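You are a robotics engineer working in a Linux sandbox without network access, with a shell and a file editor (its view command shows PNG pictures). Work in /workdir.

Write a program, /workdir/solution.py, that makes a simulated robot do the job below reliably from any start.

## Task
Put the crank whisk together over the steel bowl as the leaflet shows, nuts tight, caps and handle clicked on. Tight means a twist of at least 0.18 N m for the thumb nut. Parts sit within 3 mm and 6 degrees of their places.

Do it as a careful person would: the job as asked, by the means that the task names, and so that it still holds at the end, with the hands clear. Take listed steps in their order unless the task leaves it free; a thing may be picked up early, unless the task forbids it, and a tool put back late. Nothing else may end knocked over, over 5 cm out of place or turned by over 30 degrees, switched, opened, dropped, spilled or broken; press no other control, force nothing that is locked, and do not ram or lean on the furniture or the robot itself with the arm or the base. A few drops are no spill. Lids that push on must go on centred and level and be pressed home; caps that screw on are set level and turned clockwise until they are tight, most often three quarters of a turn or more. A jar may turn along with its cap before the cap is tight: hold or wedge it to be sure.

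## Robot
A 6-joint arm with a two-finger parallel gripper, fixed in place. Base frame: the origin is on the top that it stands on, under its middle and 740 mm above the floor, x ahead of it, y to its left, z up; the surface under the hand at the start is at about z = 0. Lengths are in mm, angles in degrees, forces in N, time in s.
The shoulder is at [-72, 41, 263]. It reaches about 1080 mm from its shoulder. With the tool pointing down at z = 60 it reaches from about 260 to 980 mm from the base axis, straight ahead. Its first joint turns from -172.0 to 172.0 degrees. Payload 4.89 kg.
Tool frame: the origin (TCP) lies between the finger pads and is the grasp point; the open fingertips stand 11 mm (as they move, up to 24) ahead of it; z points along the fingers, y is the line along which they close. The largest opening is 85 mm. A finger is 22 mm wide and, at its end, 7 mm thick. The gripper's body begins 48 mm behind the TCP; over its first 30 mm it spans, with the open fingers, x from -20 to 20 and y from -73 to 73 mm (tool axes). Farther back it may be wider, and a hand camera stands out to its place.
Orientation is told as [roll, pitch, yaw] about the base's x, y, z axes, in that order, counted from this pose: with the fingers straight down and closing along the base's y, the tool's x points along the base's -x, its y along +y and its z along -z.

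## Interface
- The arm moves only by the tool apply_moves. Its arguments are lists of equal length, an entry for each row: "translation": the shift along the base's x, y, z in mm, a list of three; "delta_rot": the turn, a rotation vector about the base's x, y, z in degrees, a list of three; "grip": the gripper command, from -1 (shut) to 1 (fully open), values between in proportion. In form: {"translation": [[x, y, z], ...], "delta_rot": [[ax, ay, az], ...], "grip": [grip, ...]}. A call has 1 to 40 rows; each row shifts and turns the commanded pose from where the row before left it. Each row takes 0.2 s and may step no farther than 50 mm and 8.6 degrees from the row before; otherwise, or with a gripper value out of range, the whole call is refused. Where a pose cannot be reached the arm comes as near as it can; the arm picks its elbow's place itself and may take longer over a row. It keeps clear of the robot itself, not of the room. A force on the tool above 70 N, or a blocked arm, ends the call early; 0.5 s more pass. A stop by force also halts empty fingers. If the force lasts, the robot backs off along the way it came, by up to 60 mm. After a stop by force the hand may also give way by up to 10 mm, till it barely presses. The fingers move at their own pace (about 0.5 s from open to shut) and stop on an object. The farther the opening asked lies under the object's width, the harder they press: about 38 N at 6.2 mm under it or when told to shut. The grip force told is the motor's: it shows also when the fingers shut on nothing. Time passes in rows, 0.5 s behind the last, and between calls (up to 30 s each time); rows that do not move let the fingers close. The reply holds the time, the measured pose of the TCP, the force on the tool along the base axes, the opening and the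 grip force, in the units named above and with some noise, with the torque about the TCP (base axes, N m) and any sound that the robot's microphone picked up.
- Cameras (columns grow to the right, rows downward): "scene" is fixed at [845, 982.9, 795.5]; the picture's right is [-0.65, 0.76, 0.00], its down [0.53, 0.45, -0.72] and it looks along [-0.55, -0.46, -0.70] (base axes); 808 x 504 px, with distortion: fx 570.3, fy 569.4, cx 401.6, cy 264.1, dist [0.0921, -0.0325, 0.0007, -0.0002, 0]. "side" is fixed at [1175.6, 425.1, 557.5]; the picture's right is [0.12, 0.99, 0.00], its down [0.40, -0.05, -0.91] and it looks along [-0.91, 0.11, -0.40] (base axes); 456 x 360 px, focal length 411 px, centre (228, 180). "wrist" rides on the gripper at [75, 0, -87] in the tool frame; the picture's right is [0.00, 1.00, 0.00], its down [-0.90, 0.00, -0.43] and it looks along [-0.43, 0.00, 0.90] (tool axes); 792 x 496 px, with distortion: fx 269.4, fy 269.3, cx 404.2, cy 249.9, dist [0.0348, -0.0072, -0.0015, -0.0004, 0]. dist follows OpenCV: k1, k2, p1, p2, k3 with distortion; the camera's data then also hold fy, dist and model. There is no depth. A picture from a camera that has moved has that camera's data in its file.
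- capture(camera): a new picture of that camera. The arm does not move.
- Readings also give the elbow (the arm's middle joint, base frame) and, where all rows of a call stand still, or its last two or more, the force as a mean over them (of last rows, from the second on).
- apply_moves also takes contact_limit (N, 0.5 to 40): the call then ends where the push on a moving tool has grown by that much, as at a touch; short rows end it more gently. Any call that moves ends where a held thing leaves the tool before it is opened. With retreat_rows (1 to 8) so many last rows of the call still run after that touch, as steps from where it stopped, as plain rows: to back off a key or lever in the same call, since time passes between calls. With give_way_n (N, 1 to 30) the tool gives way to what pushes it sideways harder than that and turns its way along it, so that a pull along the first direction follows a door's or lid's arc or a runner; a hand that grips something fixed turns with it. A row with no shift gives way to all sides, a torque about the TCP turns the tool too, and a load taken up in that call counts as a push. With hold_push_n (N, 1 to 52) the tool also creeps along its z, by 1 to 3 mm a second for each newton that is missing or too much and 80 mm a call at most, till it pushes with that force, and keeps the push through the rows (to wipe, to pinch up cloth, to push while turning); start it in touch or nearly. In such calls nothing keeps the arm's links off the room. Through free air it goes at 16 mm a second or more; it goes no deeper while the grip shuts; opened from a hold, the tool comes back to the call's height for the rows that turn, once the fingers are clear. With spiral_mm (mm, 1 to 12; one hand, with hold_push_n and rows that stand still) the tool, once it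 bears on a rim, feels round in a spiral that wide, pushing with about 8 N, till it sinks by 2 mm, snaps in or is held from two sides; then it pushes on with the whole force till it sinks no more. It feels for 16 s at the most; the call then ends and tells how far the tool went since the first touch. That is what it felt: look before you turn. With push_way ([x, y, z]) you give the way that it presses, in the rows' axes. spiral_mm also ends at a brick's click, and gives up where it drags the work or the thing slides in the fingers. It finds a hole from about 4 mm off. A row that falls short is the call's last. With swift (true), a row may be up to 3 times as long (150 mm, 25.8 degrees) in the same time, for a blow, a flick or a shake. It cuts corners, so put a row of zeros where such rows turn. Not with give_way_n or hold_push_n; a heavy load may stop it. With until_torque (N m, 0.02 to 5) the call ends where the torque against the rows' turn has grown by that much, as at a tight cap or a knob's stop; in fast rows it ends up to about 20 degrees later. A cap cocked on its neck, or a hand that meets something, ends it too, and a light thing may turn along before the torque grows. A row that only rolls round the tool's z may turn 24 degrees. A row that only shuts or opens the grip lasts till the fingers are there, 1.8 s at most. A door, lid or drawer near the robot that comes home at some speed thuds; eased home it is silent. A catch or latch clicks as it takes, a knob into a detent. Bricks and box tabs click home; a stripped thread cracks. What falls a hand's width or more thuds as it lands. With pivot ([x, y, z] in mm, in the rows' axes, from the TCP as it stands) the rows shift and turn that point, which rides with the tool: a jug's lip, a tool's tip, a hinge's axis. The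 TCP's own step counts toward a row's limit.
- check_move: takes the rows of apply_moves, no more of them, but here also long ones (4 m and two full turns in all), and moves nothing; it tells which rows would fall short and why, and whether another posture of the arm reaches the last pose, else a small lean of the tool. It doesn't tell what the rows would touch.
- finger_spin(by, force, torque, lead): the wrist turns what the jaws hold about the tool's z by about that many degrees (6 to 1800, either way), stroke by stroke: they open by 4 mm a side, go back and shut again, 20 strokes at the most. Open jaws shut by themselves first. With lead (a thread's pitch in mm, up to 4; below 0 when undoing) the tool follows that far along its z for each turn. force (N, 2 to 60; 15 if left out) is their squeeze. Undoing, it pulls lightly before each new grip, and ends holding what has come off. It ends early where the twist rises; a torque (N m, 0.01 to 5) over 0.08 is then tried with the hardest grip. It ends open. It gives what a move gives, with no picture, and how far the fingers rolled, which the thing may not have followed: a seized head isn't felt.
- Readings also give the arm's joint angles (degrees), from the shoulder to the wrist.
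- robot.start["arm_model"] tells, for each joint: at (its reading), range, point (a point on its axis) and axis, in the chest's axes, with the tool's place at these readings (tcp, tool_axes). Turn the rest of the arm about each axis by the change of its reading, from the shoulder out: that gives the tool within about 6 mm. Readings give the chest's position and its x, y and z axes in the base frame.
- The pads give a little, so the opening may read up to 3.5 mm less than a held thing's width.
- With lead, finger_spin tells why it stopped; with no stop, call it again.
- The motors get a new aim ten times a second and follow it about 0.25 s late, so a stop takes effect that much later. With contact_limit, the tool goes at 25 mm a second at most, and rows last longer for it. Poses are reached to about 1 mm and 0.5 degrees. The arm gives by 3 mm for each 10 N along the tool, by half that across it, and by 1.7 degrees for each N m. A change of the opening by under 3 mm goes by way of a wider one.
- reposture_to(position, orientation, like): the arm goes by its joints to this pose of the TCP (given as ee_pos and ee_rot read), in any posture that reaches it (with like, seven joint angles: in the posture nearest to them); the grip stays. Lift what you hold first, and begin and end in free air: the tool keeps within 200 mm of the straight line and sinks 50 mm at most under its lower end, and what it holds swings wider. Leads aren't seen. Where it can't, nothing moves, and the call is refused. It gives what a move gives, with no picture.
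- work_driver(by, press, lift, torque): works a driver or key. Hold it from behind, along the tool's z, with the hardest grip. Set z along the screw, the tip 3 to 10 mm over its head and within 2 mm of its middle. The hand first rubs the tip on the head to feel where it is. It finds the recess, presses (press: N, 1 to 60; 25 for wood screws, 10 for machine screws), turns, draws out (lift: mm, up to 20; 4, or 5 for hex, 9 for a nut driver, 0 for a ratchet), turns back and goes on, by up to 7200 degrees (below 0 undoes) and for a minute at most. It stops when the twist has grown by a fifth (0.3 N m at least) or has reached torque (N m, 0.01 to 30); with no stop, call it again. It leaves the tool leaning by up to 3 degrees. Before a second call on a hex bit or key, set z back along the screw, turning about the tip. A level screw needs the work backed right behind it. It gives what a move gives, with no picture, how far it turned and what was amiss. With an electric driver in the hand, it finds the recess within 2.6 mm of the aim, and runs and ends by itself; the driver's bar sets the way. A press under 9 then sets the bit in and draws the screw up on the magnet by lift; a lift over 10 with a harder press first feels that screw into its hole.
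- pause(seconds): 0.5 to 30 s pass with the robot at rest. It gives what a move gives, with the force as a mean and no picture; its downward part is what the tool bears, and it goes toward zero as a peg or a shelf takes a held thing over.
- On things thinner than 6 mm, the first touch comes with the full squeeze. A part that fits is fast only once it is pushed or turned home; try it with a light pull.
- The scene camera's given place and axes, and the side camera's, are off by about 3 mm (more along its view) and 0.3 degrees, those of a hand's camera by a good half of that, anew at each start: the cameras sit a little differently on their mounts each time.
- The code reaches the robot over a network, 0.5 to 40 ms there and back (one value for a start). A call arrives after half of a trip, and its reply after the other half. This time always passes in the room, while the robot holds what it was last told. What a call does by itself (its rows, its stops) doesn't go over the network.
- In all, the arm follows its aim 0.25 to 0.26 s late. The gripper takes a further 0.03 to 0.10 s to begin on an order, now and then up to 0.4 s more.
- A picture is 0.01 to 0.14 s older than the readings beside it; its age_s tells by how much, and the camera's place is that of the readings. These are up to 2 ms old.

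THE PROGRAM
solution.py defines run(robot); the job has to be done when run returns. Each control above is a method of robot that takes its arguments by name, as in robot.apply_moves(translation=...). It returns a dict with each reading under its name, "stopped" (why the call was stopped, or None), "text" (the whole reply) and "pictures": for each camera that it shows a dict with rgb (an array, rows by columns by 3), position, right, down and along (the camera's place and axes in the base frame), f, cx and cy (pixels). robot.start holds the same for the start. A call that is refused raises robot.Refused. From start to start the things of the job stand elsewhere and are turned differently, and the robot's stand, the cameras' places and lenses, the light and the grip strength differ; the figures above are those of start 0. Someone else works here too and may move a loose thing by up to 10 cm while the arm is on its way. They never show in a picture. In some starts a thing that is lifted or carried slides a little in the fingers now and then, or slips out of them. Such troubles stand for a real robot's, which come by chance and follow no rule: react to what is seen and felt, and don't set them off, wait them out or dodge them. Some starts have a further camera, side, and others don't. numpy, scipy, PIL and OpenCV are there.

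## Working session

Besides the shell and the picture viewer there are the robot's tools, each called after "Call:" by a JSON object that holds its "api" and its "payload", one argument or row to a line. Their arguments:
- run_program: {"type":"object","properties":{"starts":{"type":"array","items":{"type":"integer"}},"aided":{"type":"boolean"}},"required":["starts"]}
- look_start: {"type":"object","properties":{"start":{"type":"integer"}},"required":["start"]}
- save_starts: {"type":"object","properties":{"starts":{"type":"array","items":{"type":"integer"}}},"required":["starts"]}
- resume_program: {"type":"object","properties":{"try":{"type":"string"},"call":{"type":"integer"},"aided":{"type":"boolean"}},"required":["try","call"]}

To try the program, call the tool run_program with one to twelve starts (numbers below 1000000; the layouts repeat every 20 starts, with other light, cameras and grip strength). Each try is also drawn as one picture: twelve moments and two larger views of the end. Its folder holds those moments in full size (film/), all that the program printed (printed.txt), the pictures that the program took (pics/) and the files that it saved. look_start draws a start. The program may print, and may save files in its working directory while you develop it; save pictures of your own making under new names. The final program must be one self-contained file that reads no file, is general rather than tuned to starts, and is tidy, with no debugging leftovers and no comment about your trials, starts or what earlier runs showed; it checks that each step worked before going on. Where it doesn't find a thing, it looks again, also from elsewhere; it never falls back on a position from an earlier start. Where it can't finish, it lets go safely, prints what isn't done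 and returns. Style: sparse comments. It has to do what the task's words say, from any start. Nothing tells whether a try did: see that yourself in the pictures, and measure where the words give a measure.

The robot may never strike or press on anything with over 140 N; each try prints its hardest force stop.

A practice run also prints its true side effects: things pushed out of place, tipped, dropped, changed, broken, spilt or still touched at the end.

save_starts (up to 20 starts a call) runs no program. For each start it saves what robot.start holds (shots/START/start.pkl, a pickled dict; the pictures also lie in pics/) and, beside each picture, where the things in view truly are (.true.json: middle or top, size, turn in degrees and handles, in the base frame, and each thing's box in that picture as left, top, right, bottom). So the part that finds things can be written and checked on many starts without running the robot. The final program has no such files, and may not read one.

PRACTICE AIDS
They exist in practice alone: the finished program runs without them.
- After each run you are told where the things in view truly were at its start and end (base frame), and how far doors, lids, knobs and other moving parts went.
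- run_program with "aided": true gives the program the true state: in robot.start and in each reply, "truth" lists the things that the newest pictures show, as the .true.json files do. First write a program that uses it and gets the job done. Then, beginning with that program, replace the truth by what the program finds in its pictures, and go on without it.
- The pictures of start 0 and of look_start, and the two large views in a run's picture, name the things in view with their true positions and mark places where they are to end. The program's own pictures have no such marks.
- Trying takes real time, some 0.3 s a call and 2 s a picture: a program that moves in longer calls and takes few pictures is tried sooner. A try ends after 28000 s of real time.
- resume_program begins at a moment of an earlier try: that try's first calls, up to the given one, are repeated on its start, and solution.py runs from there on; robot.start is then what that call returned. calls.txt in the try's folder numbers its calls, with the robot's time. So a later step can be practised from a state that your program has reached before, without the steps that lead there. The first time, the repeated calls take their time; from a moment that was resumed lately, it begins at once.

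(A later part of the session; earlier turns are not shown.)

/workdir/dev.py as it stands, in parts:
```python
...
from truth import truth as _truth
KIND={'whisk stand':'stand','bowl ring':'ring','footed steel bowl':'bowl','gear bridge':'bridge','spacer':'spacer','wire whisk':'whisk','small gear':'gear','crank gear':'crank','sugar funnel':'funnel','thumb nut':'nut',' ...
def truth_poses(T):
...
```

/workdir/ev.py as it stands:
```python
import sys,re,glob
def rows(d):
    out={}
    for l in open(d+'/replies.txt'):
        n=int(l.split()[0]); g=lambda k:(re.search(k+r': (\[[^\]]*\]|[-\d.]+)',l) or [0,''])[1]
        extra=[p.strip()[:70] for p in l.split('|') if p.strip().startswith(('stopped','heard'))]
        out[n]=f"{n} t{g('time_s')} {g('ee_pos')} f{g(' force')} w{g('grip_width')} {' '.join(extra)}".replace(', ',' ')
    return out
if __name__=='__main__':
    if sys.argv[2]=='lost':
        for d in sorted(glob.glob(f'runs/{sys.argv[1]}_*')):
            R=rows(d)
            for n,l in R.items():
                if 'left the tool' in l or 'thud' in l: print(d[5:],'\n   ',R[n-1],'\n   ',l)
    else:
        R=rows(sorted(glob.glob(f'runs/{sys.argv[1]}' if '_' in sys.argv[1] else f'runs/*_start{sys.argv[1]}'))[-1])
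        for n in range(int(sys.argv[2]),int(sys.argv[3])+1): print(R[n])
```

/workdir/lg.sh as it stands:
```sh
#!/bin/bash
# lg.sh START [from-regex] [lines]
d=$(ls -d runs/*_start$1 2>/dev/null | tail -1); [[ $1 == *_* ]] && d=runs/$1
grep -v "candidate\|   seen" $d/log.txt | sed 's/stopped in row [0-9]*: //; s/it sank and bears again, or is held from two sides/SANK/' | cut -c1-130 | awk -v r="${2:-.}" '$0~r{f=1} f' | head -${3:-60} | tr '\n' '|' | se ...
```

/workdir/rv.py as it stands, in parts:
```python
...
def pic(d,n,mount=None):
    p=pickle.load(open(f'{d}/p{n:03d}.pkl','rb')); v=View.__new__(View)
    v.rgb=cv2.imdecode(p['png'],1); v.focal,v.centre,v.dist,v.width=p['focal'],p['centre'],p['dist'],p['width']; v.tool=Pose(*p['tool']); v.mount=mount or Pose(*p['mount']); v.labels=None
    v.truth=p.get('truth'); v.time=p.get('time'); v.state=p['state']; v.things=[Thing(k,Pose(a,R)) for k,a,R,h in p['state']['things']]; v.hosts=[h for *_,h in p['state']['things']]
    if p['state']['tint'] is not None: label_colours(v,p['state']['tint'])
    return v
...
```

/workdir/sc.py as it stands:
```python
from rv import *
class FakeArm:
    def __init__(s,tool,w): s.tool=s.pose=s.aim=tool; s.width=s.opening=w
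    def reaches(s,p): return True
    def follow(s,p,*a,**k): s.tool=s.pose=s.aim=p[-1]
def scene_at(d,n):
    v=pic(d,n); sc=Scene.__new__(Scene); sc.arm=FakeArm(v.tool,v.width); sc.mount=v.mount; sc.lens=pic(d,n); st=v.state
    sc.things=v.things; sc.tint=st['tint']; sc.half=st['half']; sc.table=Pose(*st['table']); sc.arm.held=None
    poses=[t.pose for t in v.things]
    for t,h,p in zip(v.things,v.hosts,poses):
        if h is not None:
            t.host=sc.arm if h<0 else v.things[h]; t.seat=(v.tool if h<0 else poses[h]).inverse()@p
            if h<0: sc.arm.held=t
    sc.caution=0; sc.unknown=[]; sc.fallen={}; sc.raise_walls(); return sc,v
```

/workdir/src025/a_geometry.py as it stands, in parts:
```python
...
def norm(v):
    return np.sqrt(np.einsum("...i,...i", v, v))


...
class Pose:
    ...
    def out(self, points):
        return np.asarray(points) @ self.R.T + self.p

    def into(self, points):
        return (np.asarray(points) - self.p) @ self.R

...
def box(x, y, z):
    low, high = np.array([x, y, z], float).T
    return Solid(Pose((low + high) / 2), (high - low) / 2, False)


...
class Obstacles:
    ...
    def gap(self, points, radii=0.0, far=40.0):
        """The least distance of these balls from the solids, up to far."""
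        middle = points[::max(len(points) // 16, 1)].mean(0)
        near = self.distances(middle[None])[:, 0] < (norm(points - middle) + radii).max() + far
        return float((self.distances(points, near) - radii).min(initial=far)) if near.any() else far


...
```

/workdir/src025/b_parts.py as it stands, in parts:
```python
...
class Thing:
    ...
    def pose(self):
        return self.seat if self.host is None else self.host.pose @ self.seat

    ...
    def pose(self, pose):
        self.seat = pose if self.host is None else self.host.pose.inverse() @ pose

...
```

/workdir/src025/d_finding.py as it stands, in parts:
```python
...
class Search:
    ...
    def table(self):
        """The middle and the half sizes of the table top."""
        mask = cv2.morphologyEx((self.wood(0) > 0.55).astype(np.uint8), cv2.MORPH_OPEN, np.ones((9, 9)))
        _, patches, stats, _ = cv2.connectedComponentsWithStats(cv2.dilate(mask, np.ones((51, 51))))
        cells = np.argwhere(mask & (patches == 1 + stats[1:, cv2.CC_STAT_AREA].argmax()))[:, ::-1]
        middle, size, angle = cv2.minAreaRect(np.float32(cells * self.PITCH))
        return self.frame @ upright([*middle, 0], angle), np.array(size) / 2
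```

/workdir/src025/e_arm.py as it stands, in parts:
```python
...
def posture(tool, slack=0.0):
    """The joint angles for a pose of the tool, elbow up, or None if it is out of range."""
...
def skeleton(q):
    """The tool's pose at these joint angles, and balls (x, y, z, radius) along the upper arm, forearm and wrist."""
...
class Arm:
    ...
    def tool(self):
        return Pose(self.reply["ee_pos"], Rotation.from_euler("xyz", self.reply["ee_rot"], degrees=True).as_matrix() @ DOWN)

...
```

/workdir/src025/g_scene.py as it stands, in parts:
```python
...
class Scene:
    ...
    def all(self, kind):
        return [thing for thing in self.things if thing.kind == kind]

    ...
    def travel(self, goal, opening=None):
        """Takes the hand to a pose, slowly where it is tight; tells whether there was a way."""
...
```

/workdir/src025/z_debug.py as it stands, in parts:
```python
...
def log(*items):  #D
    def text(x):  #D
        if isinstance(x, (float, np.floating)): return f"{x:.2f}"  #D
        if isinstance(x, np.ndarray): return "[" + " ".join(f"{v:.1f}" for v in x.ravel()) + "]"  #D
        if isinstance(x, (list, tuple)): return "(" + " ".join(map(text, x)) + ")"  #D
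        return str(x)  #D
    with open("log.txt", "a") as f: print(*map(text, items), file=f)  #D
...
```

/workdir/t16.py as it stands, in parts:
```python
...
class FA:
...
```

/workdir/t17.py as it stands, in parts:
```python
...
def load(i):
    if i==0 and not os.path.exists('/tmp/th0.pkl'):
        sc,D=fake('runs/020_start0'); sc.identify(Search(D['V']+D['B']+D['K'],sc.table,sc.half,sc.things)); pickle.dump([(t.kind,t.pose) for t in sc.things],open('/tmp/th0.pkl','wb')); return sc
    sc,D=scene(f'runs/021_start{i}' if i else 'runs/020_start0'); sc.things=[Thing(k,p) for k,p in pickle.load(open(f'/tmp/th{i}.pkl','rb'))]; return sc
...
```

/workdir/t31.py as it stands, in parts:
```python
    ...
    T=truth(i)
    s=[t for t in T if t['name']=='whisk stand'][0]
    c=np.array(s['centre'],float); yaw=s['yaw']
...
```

View /workdir/v/a.png

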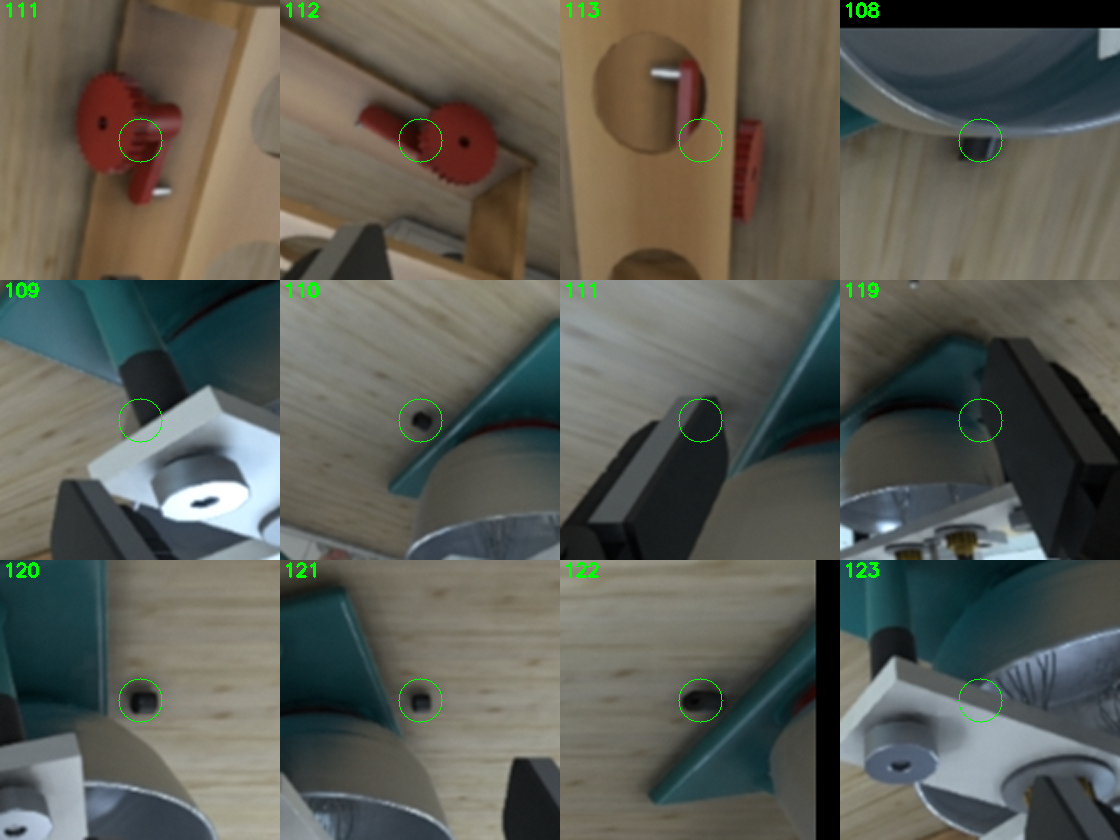

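```bash
cd /workdir && ./lg.sh 11 "== bowl" 26 | cut -c1-900; ./lg.sh 1 "== ring" 400 | grep "does not go" | cut -c1-1200; ./lg.sh 17 "== ring" 400 | grep "missed\|not where" | cut -c1-500; ./lg.sh 11 "== ring" 400 | grep "no way" | cut -c1-500; cat > t37.py <<'EOF'
from sc import *
sc,v=scene_at('runs/025_start7',124); sc0,_=scene_at('runs/025_start7',23)
print(sc.table.p,sc.table.yaw,sc.half,[(sc.table.into(w.pose.p).round(),w.half) for w in sc0.walls])
q=np.array([21.4,-22.7,135.9,113.3,89.5,-46.1]); tl,upper,fore,wrist=skeleton(q)
print(sc.table.into(upper[-1,:3]),Obstacles(sc0.walls).gap(upper[:,:3],upper[:,3],200), sc.table.into(sc0.all('bowl')[0].pose.p), sc.table.into(sc0.all('leaflet')[0].pose.p))
print(v.tool.p,posture(v.tool))
EOF
python3 t37.py; python3 ev.py 025_start7 361 365; grep -h "hardest press" runs/025_*/replies.txt | grep -o "hardest press[^|]*" | sort | uniq -c
```

```text
== bowl 0 205 100.26|plan bowl 0 12 2 38 1.24 ([0 0 70.0])|pic 27|confirm [451.5 29.0 0] [0 0.1 0] 0.79|width 4.40 2|pic 28|held [-2.0 0 0] 0.34|pic 29|in hand 2.68 0.43|at [0 -0.4 6.3] [2.6 0 0.1]|at [0.1 -0.1 4.2] [2.9 -1.3 1.3]|at [0 -0.3 -0.5] [1.0 0.4 2.5]|at [0.3 -0.4 -0.9] [2.0 -0.6 2.0]|pic 30|share 1|pic 31|pic 32|pic 33|measure bowl [-0.5 0.8 0] [0 0 0] 0.62 3|adjust bowl [0.9 0.5 18.0] -80
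== spacer 0 250.90 104.79|plan spacer 0 0 22 40 2.30 ([0 0 70.0])|pic 34|confirm [335.3 -605.7 0] [0.2 -0.2 0] 0.92|width 21.50 22|pic 35|
== whisk 0 857 103.88|plan whisk 85 60 9 27 6.47 ([7.0 12.1 12.0] [7.0 12.1 70.0])|pic 64|confirm [766.7 227.3 24.6] [0.7 0.3 0] 0.70|width 8.90 9|pic 65|held [0.2 0 -0.1] 0.69|pic 66|in hand -6.66 0.20|at [0.3 0.4 98.0] [0.4 0.2 6.0]|at [0.7 0.2 97.9] [0.1 0.8 6.7]|felt [2.6 0.2 95.9] [-0.4 1.2 4.4]|at [2.7 0.3 95.8] [0.3 -0.3 4.9]|felt [3.7 -0.1 95.5] [1.4 -0.2 7.9]|pic 67|in hand -8.81 0.42|pic 68|in hand -8.29 0.32|at [0.6 0.1 99.4] [1.7 0.6 4.9]|at [0.7 -0.2 99.3] [2.6 0.2 6.9]|felt [1.9 -5.1 98.8] [6.1 3.0 8.7]|pic 69|in hand -6.32 0.46|pic 70|in hand 0.82 0.46|pic 71|in hand 0.77 0.24|! call 237 the force on the tool changed by as much as was asked|pic 72|confirm [624.4 24.4 24.6] [-4.2 4.4 0] 0.28|TROUBLE it does not go in
== whisk 0 795.50 103.62|plan whisk 81.33 90 7 25 16.21 ([-12.1 -7.0 12.0] [-12.1 -7.0 70.0])|pic 61|confirm [832.8 365.2 31.3] [-0.1 -0.2 0] 0.50|width 9 7|pic 62|held [5.9 0 -1.0] 0.49|TROUBLE the grasp missed
== whisk 1 813 108.47|plan whisk 81.40 90 7 25 16.12 ([-12.1 -7.0 12.0] [-12.1 -7.0 70.0])|pic 63|confirm [828.5 361.0 31.6] [0 0 0] 0.19|pic 64|pic 65|pic 66|gone ()|whisk 87.10 24.62 0.53 0.50|whisk 84.40 23.68 0.25 0.24|whisk 81.61 29.71 0.30 0.33|whisk 85.61 23.89 0.19 0.19|whisk 86.54 24.49 0.22 0.20|whisk 87.18 24.82 0.32 0.32|whisk 87.10 24.62 0.53 0.50|whisk 84.40 23.68 0.25 0.24|whisk 81.61 29.71 0.30 0.33|whisk 85.61 23.89 0.19 0.19|whisk 86.54 24.49 0.22 0.20|whisk 87.18 24.82 0.32 0.
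== whisk 2 830.30 125.63|plan whisk 85 90 7 25 16.60 ([0 0 70.0])|pic 67|confirm [837.2 353.5 24.6] [0.1 -0.5 0] 0.46|width 8.70 7|pic 68|held [4.4 0 -0.4] 0.48|TROUBLE the grasp missed
== nut 0 562.50 118.44|plan nut 0 21.48 28 38 28.27 ([0 0 70.0])|way 2.99|short: would fall short: row 16 (row 16: the arm would meet the robot's body; short by 3.0 mm and 0 degrees; no clear posture|TROUBLE no way there
[ 500.34 -117.76    0.  ] 45.15279006958008 [434.11 677.32] [(array([569.,  -0., 700.]), array([ 165., 1500.,  800.])), (array([  0., 827., 700.]), array([1500.,  150.,  800.]))]
[-321.58  587.61  655.08] 31.7012939453125 [105.36 340.26   0.  ] [235.5 -10.5   0. ]
[145.6 375.4 262. ] [ 56.92 -12.18 128.59 116.37  90.2  -77.88]
361 t1383.6 [819.7 -562.6 228.9] f[0.4 0.4 0.1] w85.1 
362 t1394.6 [145.6 375.4 262.0] f[-0.2 -0.2 -0.4] w85.1 
363 t1399.9 [286.3 235.0 258.3] f[-2.1 1.4 -0.4] w85.1 stopped in row 12: the arm was blocked (upper arm on something outside
364 t1411.8 [687.8 -561.5 229.9] f[-0.5 -0.8 -0.7] w85.1 
365 t1445.8 [638.5 -218.1 420.7] f[-0.6 0.5 0.1] w85.1 
     15 hardest press of base, trunk or arm so far: 90 N 
```

```bash
cd /workdir && cat > t38.py <<'EOF'
from rv import *
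import re
for d in sorted(glob.glob(f'runs/{sys.argv[1]}_*')):
    step={}; cur='survey'
    for l in open(d+'/log.txt'):
        if l.startswith('=='): cur=l.split()[1]
        m=re.match(r'\s+pic (\d+)',l)
        if m: step[int(m[1])]=cur
    last=None; out=[]
    for n,f in enumerate(sorted(glob.glob(d+'/p*.pkl')),1):
        T={t['name']:np.array(t['centre']) for t in pickle.load(open(f,'rb'))['truth'] or []}
        if all(k in T for k in('whisk stand','footed steel bowl')) and abs(T['footed steel bowl'][2]-70)<3:
            o=tuple((T['footed steel bowl']-T['whisk stand'])[:2].astype(int).tolist())
            if last is None or norm(np.subtract(o,last))>1.1: out.append(f'p{n}:{step.get(n)}{o}'); last=o
    print(d[9:],*out)
EOF
python3 t38.py 025; cat > t39.py <<'EOF'
from sc import *
from t16 import FA
sc,v=scene_at('runs/025_start7',124); sc0,_=scene_at('runs/025_start7',23); sc.walls=sc0.walls
class A(Arm):
    tool=pose=None; width=85; reply=dict(stopped=None)
    def __init__(s): pass
    def reaches(s,p): return True
    def send(s,poses,**k):
        for i,p in enumerate(poses[:16]):
            q=posture(p,30); up=skeleton(q)[1]
            print(i+1,p.p.round(),q.round()[:3],Obstacles(sc0.walls).gap(up[:,:3],up[:,3],200))
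        s.tool=s.pose=s.aim=poses[-1]; return dict(stopped=None)
arm=sc.arm=A(); arm.aim=arm.tool=v.tool; arm.opening=85; arm.held=None
sc.unknown=[box((-1500, 1500), (-1500, 1500), (0, 150))]
sc.travel(pic('runs/025_start7',125).tool)
EOF
python3 t39.py | head -16
```

```text
start0 p35:bowl(-1, -1) p39:bowl(-2, 1) p60:nut(0, 2) p64:nut(-1, 1)
start1 p30:bowl(-2, -2) p34:bowl(0, 0)
start10 p39:bowl(0, -1)
start11 p30:bowl(-1, 1) p51:nut(0, 0) p52:nut(3, -1)
start13 p35:bowl(2, -1) p39:bowl(0, 1)
start16 p39:bowl(1, 0)
start17 p30:bowl(0, -1) p49:nut(1, 0)
start18 p30:bowl(2, -1) p34:bowl(1, 2) p37:bowl(0, 0)
start2 p44:bowl(2, -3) p48:bowl(1, -1)
start7 p29:bowl(-1, 0) p56:nut(-2, 1)
1 [153. 377. 262.] [ 56. -12. 128.] 88.56686401367188
2 [176. 382. 263.] [ 54. -10. 127.] 87.577880859375
3 [171. 363. 255.] [ 52. -14. 131.] 87.15237426757812
4 [195. 364. 229.] [ 50. -10. 133.] 86.4710693359375
5 [192. 339. 229.] [ 47. -15. 137.] 86.1490478515625
6 [227. 335. 230.] [ 42. -13. 136.] 81.66143798828125
7 [262. 329. 230.] [ 38. -11. 135.] 76.548095703125
8 [284. 313. 231.] [ 34. -12. 136.] 71.14202880859375
9 [286. 285. 231.] [ 29. -16. 139.] 58.69964599609375
10 [319. 271. 232.] [ 25. -15. 138.] 56.890106201171875
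11 [350. 255. 232.] [ 20. -13. 137.] 58.405303955078125
12 [375. 235. 233.] [ 16. -12. 137.] 59.33648681640625
13 [367. 201. 233.] [ 10. -18. 140.] 37.39288330078125
14 [387. 176. 233.] [  5. -17. 140.] 38.79115295410156
15 [414. 153. 234.] [  1. -15. 139.] 49.907958984375
16 [440. 128. 234.] [ -3. -12. 137.] 64.01986694335938
```

```bash
cd /workdir && wc -l src/*.py && cat src/a_geometry.py src/b_parts.py
```

```text
   235 src/a_geometry.py
   120 src/b_parts.py
   181 src/c_vision.py
   234 src/d_finding.py
   155 src/e_arm.py
   125 src/f_room.py
   311 src/g_scene.py
   273 src/h_plans.py
   427 src/i_job.py
    52 src/z_debug.py
  2113 total
"""Assembles the crank whisk over the steel bowl, in the order of the leaflet. Millimetres and degrees."""
import collections
import contextlib
import functools
import itertools

import cv2
import numpy as np
from scipy import ndimage, sparse
from scipy.sparse.csgraph import dijkstra
from scipy.spatial.transform import Rotation

X, Y, Z = np.eye(3)
ZERO = np.zeros(3)
DOWN = np.diag([-1.0, 1.0, -1.0])


class Trouble(Exception):
    """A step did not go as meant."""


class Missing(Exception):
    """Something that the job needs is nowhere to be seen."""


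# ---------------------------------------------------------------- geometry

def norm(v):
    return np.sqrt(np.einsum("...i,...i", v, v))


def cross(a, b):
    return np.array([a[1] * b[2] - a[2] * b[1], a[2] * b[0] - a[0] * b[2], a[0] * b[1] - a[1] * b[0]])


def unit(v):
    return v / np.maximum(norm(v), 1e-9)[..., None]


def turn(vector):
    return cv2.Rodrigues(np.radians(np.asarray(vector, float)))[0]


def turn_vector(matrix):
    return Rotation.from_matrix(matrix).as_rotvec(degrees=True)


def heading(angle):
    return np.array([np.cos(np.radians(angle)), np.sin(np.radians(angle)), 0.0])


def bearing(v):
    return np.degrees(np.arctan2(v[1], v[0]))


def angle_between(a, b):
    return np.degrees(np.arccos(np.clip(a @ b, -1, 1)))


def wrap(angle, period=360):
    return (angle + period / 2) % period - period / 2


def flat(v):
    return v * (X + Y)


class Pose:
    def __init__(self, p=ZERO, R=np.eye(3)):
        self.p, self.R = np.array(p, float), np.array(R, float)

    def __matmul__(self, other):
        return Pose(self.out(other.p), self.R @ other.R)

    def inverse(self):
        return Pose(-self.p @ self.R, self.R.T)

    def out(self, points):
        return np.asarray(points) @ self.R.T + self.p

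    def into(self, points):
        return (np.asarray(points) - self.p) @ self.R

    def shifted(self, by):
        return Pose(self.p + by, self.R)

    def nudged(self, twist):
        return Pose(self.p + twist[:3], turn(twist[3:]) @ self.R)

    def toward(self, other, share):
        return self.nudged(share * np.r_[other.p - self.p, turn_vector(other.R @ self.R.T)])

    @property
    def axis(self):
        return self.R[:, 2]

    @property
    def yaw(self):
        return bearing(self.R[:, 0])

    @property
    def tilt(self):
        return angle_between(self.axis, Z)


def upright(p, yaw=0.0):
    return Pose(p, turn(yaw * Z))


def along(p, axis):
    x = unit(cross(Y if abs(axis[1]) < 0.9 else X, axis))
    return Pose(p, np.c_[x, cross(axis, x), axis])


def tool_pose(p, yaw, lean=0.0):
    """Fingers down, the camera behind as seen along yaw; lean tips the fingers forward."""
    return Pose(p, turn(yaw * Z) @ turn(-lean * Y) @ DOWN)


class Solid:
    """A box, or a cylinder along its z, given by its half sizes."""

    def __init__(self, pose, half, round_):
        self.pose, self.half, self.round = pose, np.array(half, float), round_

    def moved(self, pose):
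        return Solid(pose @ self.pose, self.half, self.round)

    def hides(self, points, eye):
        o = self.pose.into(eye)
        d = self.pose.into(points) - o + 1e-9
        t = np.sort([(-self.half - o) / d, (self.half - o) / d], axis=0)
        enter, leave = t[0].max(-1), t[1].min(-1)
        if self.round:
            a, b = (d[..., :2] ** 2).sum(-1), d[..., :2] @ o[:2]
            root = np.sqrt(np.maximum(b * b - a * (o[:2] @ o[:2] - self.half[0] ** 2), 0))
            enter, leave = np.maximum(enter, (-b - root) / a), np.minimum(leave, (-b + root) / a)
        return (enter < leave) & (enter < 1) & (leave > 0)

    def skin(self, gap):
        """Points over the surface, no farther apart than gap."""
        x, y, z = (np.linspace(-h, h, int(np.ceil(2 * h / gap)) + 1) for h in self.half)
        if self.round:
            r = self.half[0]
            rings = [(r, h) for h in z] + [(q, h) for q in np.arange(r - gap, 0, -gap) for h in z[[0, -1]]]
            points = np.vstack([q * circle(max(6, int(6.3 * q / gap) + 1)) + h * Z for q, h in rings])
        else:
            points = np.array(list(itertools.product(x, y, z)))
            points = points[(np.abs(points) > self.half - 1e-6).any(1)]
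        return self.pose.out(points)


def circle(count):
    a = (np.arange(count) + 0.5) * 2 * np.pi / count
    return np.c_[np.cos(a), np.sin(a), np.zeros(count)]


def box(x, y, z):
    low, high = np.array([x, y, z], float).T
    return Solid(Pose((low + high) / 2), (high - low) / 2, False)


def rod(radius, z0, z1, x=0.0, y=0.0):
    return Solid(Pose([x, y, (z0 + z1) / 2]), [radius, radius, (z1 - z0) / 2], True)


class Obstacles:
    def __init__(self, solids):
        self.axes = np.float32([solid.pose.R.T for solid in solids]).reshape(-1, 3, 3)
        self.centres = self.axes @ np.float32([solid.pose.p for solid in solids]).reshape(-1, 3, 1)
        self.halves = np.float32([solid.half for solid in solids]).reshape(-1, 3, 1)
        self.round = np.array([solid.round for solid in solids], bool)

    def distances(self, points, which=slice(None)):
        q, round_ = np.abs(self.axes[which] @ np.float32(points).T - self.centres[which]), self.round[which]
        q[round_, 0] = np.sqrt(q[round_, 0] ** 2 + q[round_, 1] ** 2)
        q[round_, 1] = -1e3
        q -= self.halves[which]
        return np.sqrt((np.maximum(q, 0) ** 2).sum(1)) + np.minimum(q.max(1), 0)

    def gap(self, points, radii=0.0, far=40.0):
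        """The least distance of these balls from the solids, up to far."""
        middle = points[::max(len(points) // 16, 1)].mean(0)
        near = self.distances(middle[None])[:, 0] < (norm(points - middle) + radii).max() + far
        return float((self.distances(points, near) - radii).min(initial=far)) if near.any() else far


def hidden_by(solids, points, eye):
    hidden = np.zeros(np.shape(points)[:-1], bool)
    for solid in solids:
        hidden |= solid.hides(points, eye)
    return hidden


def rim(radius, z, face=1, x=0.0, y=0.0, hole=False):
    """Edge samples of a circle: place, tangent and the normals of the two faces that meet there."""
    out = circle(int(np.clip(4 * radius, 24, 120)))
    return np.stack([radius * out + [x, y, z], np.cross(Z, out), face * Z + 0 * out, -out if hole else out], 1)


def ridge(a, b, first, second, gap=3.0):
    a, b = np.array(a, float), np.array(b, float)
    count = int(np.clip(norm(b - a) / gap, 4, 50))
    return np.array([[a + (b - a) * (i + 0.5) / count, unit(b - a), first, second] for i in range(count)])


def top_ridges(x, y, z):
    return np.vstack([ridge([x[0], v, z], [x[1], v, z], Z, s * Y) for v, s in zip(y, (-1, 1))]
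                     + [ridge([u, y[0], z], [u, y[1], z], Z, s * X) for u, s in zip(x, (-1, 1))])


class Shape:
    """Solids for clearance and hiding; edges and the flanks of rods for fitting to pictures."""

    def __init__(self, solids, edges=(), flanks=(), cover=None):
        self.solids, self.flanks = solids, flanks
        self.cover = solids if cover is None else cover
        self.edges = np.vstack(edges) if len(edges) else np.zeros((0, 4, 3))

    def outline(self, eye, creases):
        """Places, tangents and outward directions of the edges seen from eye, in the shape's axes."""
        place, tangent, first, second = self.edges.transpose(1, 0, 2)
        sight = unit(eye - place)
        a, b = (first * sight).sum(1), (second * sight).sum(1)
        keep = (a * b < 0) | (creases & (a > 0) & (b > 0))
        parts = [np.stack([place, tangent, unit(first + second)], 1)[keep]]
        for flank in self.flanks:
            offset, radius, half = flat(eye - flank.pose.p), flank.half[0], flank.half[2]
            if norm(offset) > 1.5 * radius:
                for side in (-1, 1):
                    out = heading(bearing(offset) + side * np.degrees(np.arccos(radius / norm(offset))))
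                    count = max(3, int(half))
                    parts.append(np.array([[flank.pose.p + radius * out + h * Z, Z, out]
                                           for h in (np.arange(count) + 0.5) / count * 2 * half - half]))
        return np.vstack(parts).transpose(1, 0, 2)


# ---------------------------------------------------------------- the parts and the hand

POST, SPINDLE, TAB, CRANK_ARM = 128.0, 42.0, 64.0, 50.0


def turned(*sections, hole=0.0):
    """A round part from its sections: radius, bottom, top."""
    rods = [rod(*section) for section in sections]
    edges = [rim(r, z, face) for r, low, high in sections for z, face in ((low, -1), (high, 1))]
    if hole:
        edges.append(rim(hole, sections[-1][2], hole=True))
    return Shape(rods, edges, rods)


def both(make):
    return [item for side in (-1, 1) for item in make(side)]


STAND_RODS = both(lambda s: [rod(11, 30, 93, s * POST), rod(4, 93, 158, s * POST)])
CRANK_SOLIDS = [rod(29, 0, 10), box((0, 56.5), (-7, 7), (37, 45)), rod(10.6, 10, 45), rod(3, 45, 63, CRANK_ARM)]
LEVER = Shape(CRANK_SOLIDS, [rim(2.8, 62.5, x=CRANK_ARM), *[
    edge for z, face in ((45, 1), (37, -1)) for edge in (
        np.roll(rim(6.8, z, face, CRANK_ARM), 7, 0)[:14],
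        *both(lambda s: [ridge([10, 7 * s, z], [50, 7 * s, z], face * Z, s * Y, 1.5)]))]], CRANK_SOLIDS[3:])
RACK_ENDS = both(lambda s: [box((s * 119 - 5, s * 119 + 5), (-33, 33), (8, 104))])
SHEET = Pose(ZERO, turn(59.5 * X))
SHAPES = {
    "stand": Shape(
        [box((-155, 155), (-70, 70), (0, 18)), rod(63, 18, 23), *both(lambda s: [rod(15, 18, 30, s * POST)]), *STAND_RODS],
        [top_ridges((-154.5, 154.5), (-69.5, 69.5), 16.5), *both(lambda s: [rim(11, 93, x=s * POST)])], STAND_RODS),
    "ring": Shape([rod(56, 0, 11)], [rim(56, 11), rim(56, 0, -1), rim(44, 11, hole=True)], [rod(56, 0, 11)]),
    "bowl": Shape([rod(44, 0, 12), rod(75, 12, 30), rod(88, 30, 55), rod(100, 55, 103)], [rim(101, 102)],
                  cover=[rod(62, 12, 30), rod(80, 30, 55), rod(88, 55, 80), rod(94, 80, 102)]),
    "spacer": turned((11, 0, 40), hole=4.5),
    "bridge": Shape(
        [box((-147, 147), (-29, 29), (0, 12)), box((-20, 20), (29, 84), (0, 12)), rod(9, 12, 16), rod(4, 16, 73)],
        [top_ridges((-147, 147), (-29, 29), 12), top_ridges((-20, 20), (28, 84), 12), rim(11.5, 12, y=TAB, hole=True),
         *both(lambda s: [rim(5, 12, x=s * POST, hole=True), rim(21.25, 12, x=s * SPINDLE, hole=True)])]),
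    "nut": turned((9, 0, 4), (14.7, 4, 16), hole=4.4),
    "whisk": Shape([rod(17.5, -99, -72), rod(11, -72, -55), rod(4.5, -55, -12), rod(20.5, -12, 0), rod(25, 0, 4), rod(4, 4, 32)],
                   [rim(25, 0, -1), rim(25, 4), rim(20.5, -8, -1), rim(16.5, -12, -1)],
                   [rod(25, 0, 4), rod(20.5, -8, 0), rod(2.6, -28, -12), rod(3.6, -39, -28), rod(3.7, 4, 22), rod(3, 22, 32)],
                   [rod(2.6, -39, -12), rod(16.5, -12, -8), rod(20.5, -8, 0), rod(25, 0, 4), rod(3, 4, 32)]),
    "gear": turned((14.3, 0, 10), (9, 10, 18), hole=4.1),
    "cap": turned((8, 0, 12.2)),
    "funnel": Shape([rod(11, 0, 26), rod(21, 26, 38), rod(29, 38, 63)], [rim(29, 63), rim(10.5, 0, -1)],
                    [rod(29, 52, 63), rod(10.8, 2, 22)], [rod(10.5, 0, 28), rod(14, 28, 38), rod(20, 38, 51), rod(29, 51, 63)]),
    "crank": Shape(CRANK_SOLIDS, [rim(29, 10), rim(29, 0, -1), rim(10.6, 45), rim(4.5, 45, hole=True), LEVER.edges], CRANK_SOLIDS[2:]),
    "handle": turned((11, 0, 19), (11.7, 19, 33.5)),
    "blue cap": turned((10.5, 0, 14.2)),
    "rack": Shape([box((-124, 124), (-33, 33), (104, 112)), box((-124, 124), (-40, 40), (0, 8)), *RACK_ENDS],
                  [top_ridges((-124, 124), (-33, 33), 112), top_ridges((-124, 124), (-40, 40), 8)]),
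    "leaflet": Shape([box((-218, 218), (0, 308), (-10, 8)).moved(SHEET), box((-218, 218), (0, 195), (0, 3))]),
}


class Thing:
    """A thing on the table, or on its host once it is built in."""

    def __init__(self, kind, pose, score=1.0):
        self.kind, self.shape, self.score = kind, SHAPES[kind], score
        self.host, self.seat, self.fell = None, pose, False

    @property
    def pose(self):
        return self.seat if self.host is None else self.host.pose @ self.seat

    @pose.setter
    def pose(self, pose):
        self.seat = pose if self.host is None else self.host.pose.inverse() @ pose

    def hand_over(self, host):
        pose, self.host = self.pose, host
        self.pose = pose

    @property
    def skin(self):
        return self.pose.out(skin_of(self.kind))

    @property
    def solids(self):
        return [solid.moved(self.pose) for solid in self.shape.solids]

    @property
    def cover(self):
        return [solid.moved(self.pose) for solid in self.shape.cover]


@functools.lru_cache(maxsize=None)
def skin_of(kind):
    return np.vstack([solid.skin(5 if solid.half.max() < 35 else 14) for solid in SHAPES[kind].solids])


def tip_ahead(width):
    return np.sqrt(57.15 ** 2 - (width / 2 - 6) ** 2) - 32.85


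def finger_solids(width):
    tip, half = tip_ahead(width), width / 2
    return both(lambda s: [box((-11, 11), sorted((s * half, s * (half + 8))), (tip - 9, tip)),
                           box((-11, 11), sorted((s * half, s * (half + 13))), (tip - 38, tip - 9))])


def knuckle_solids(width):
    tip, half = tip_ahead(width), width / 2
    return [box((-20, 20), (-63 - 0.14 * width, 63 + 0.14 * width), (-95, -52)),
            *both(lambda s: [box((-14, 14), sorted((s * half, s * (half + 23))), (tip - 46, tip - 35)),
                             box((-19.5, 19.5), sorted((s * 0.5 * half, s * (0.75 * half + 43))), (-52, tip - 44))])]


HOUSING = [rod(39, -150, -88), box((-56, 70), (-17, 17), (-124, -90)), box((66, 100), (-17, 17), (-119, -84))]


@functools.lru_cache(maxsize=None)
def hand_skin(width):
    """Points on the fingers, and on the rest of the hand."""
    return (np.vstack([solid.skin(6) for solid in finger_solids(width)]),
            np.vstack([solid.skin(13) for solid in knuckle_solids(width) + HOUSING]))
```

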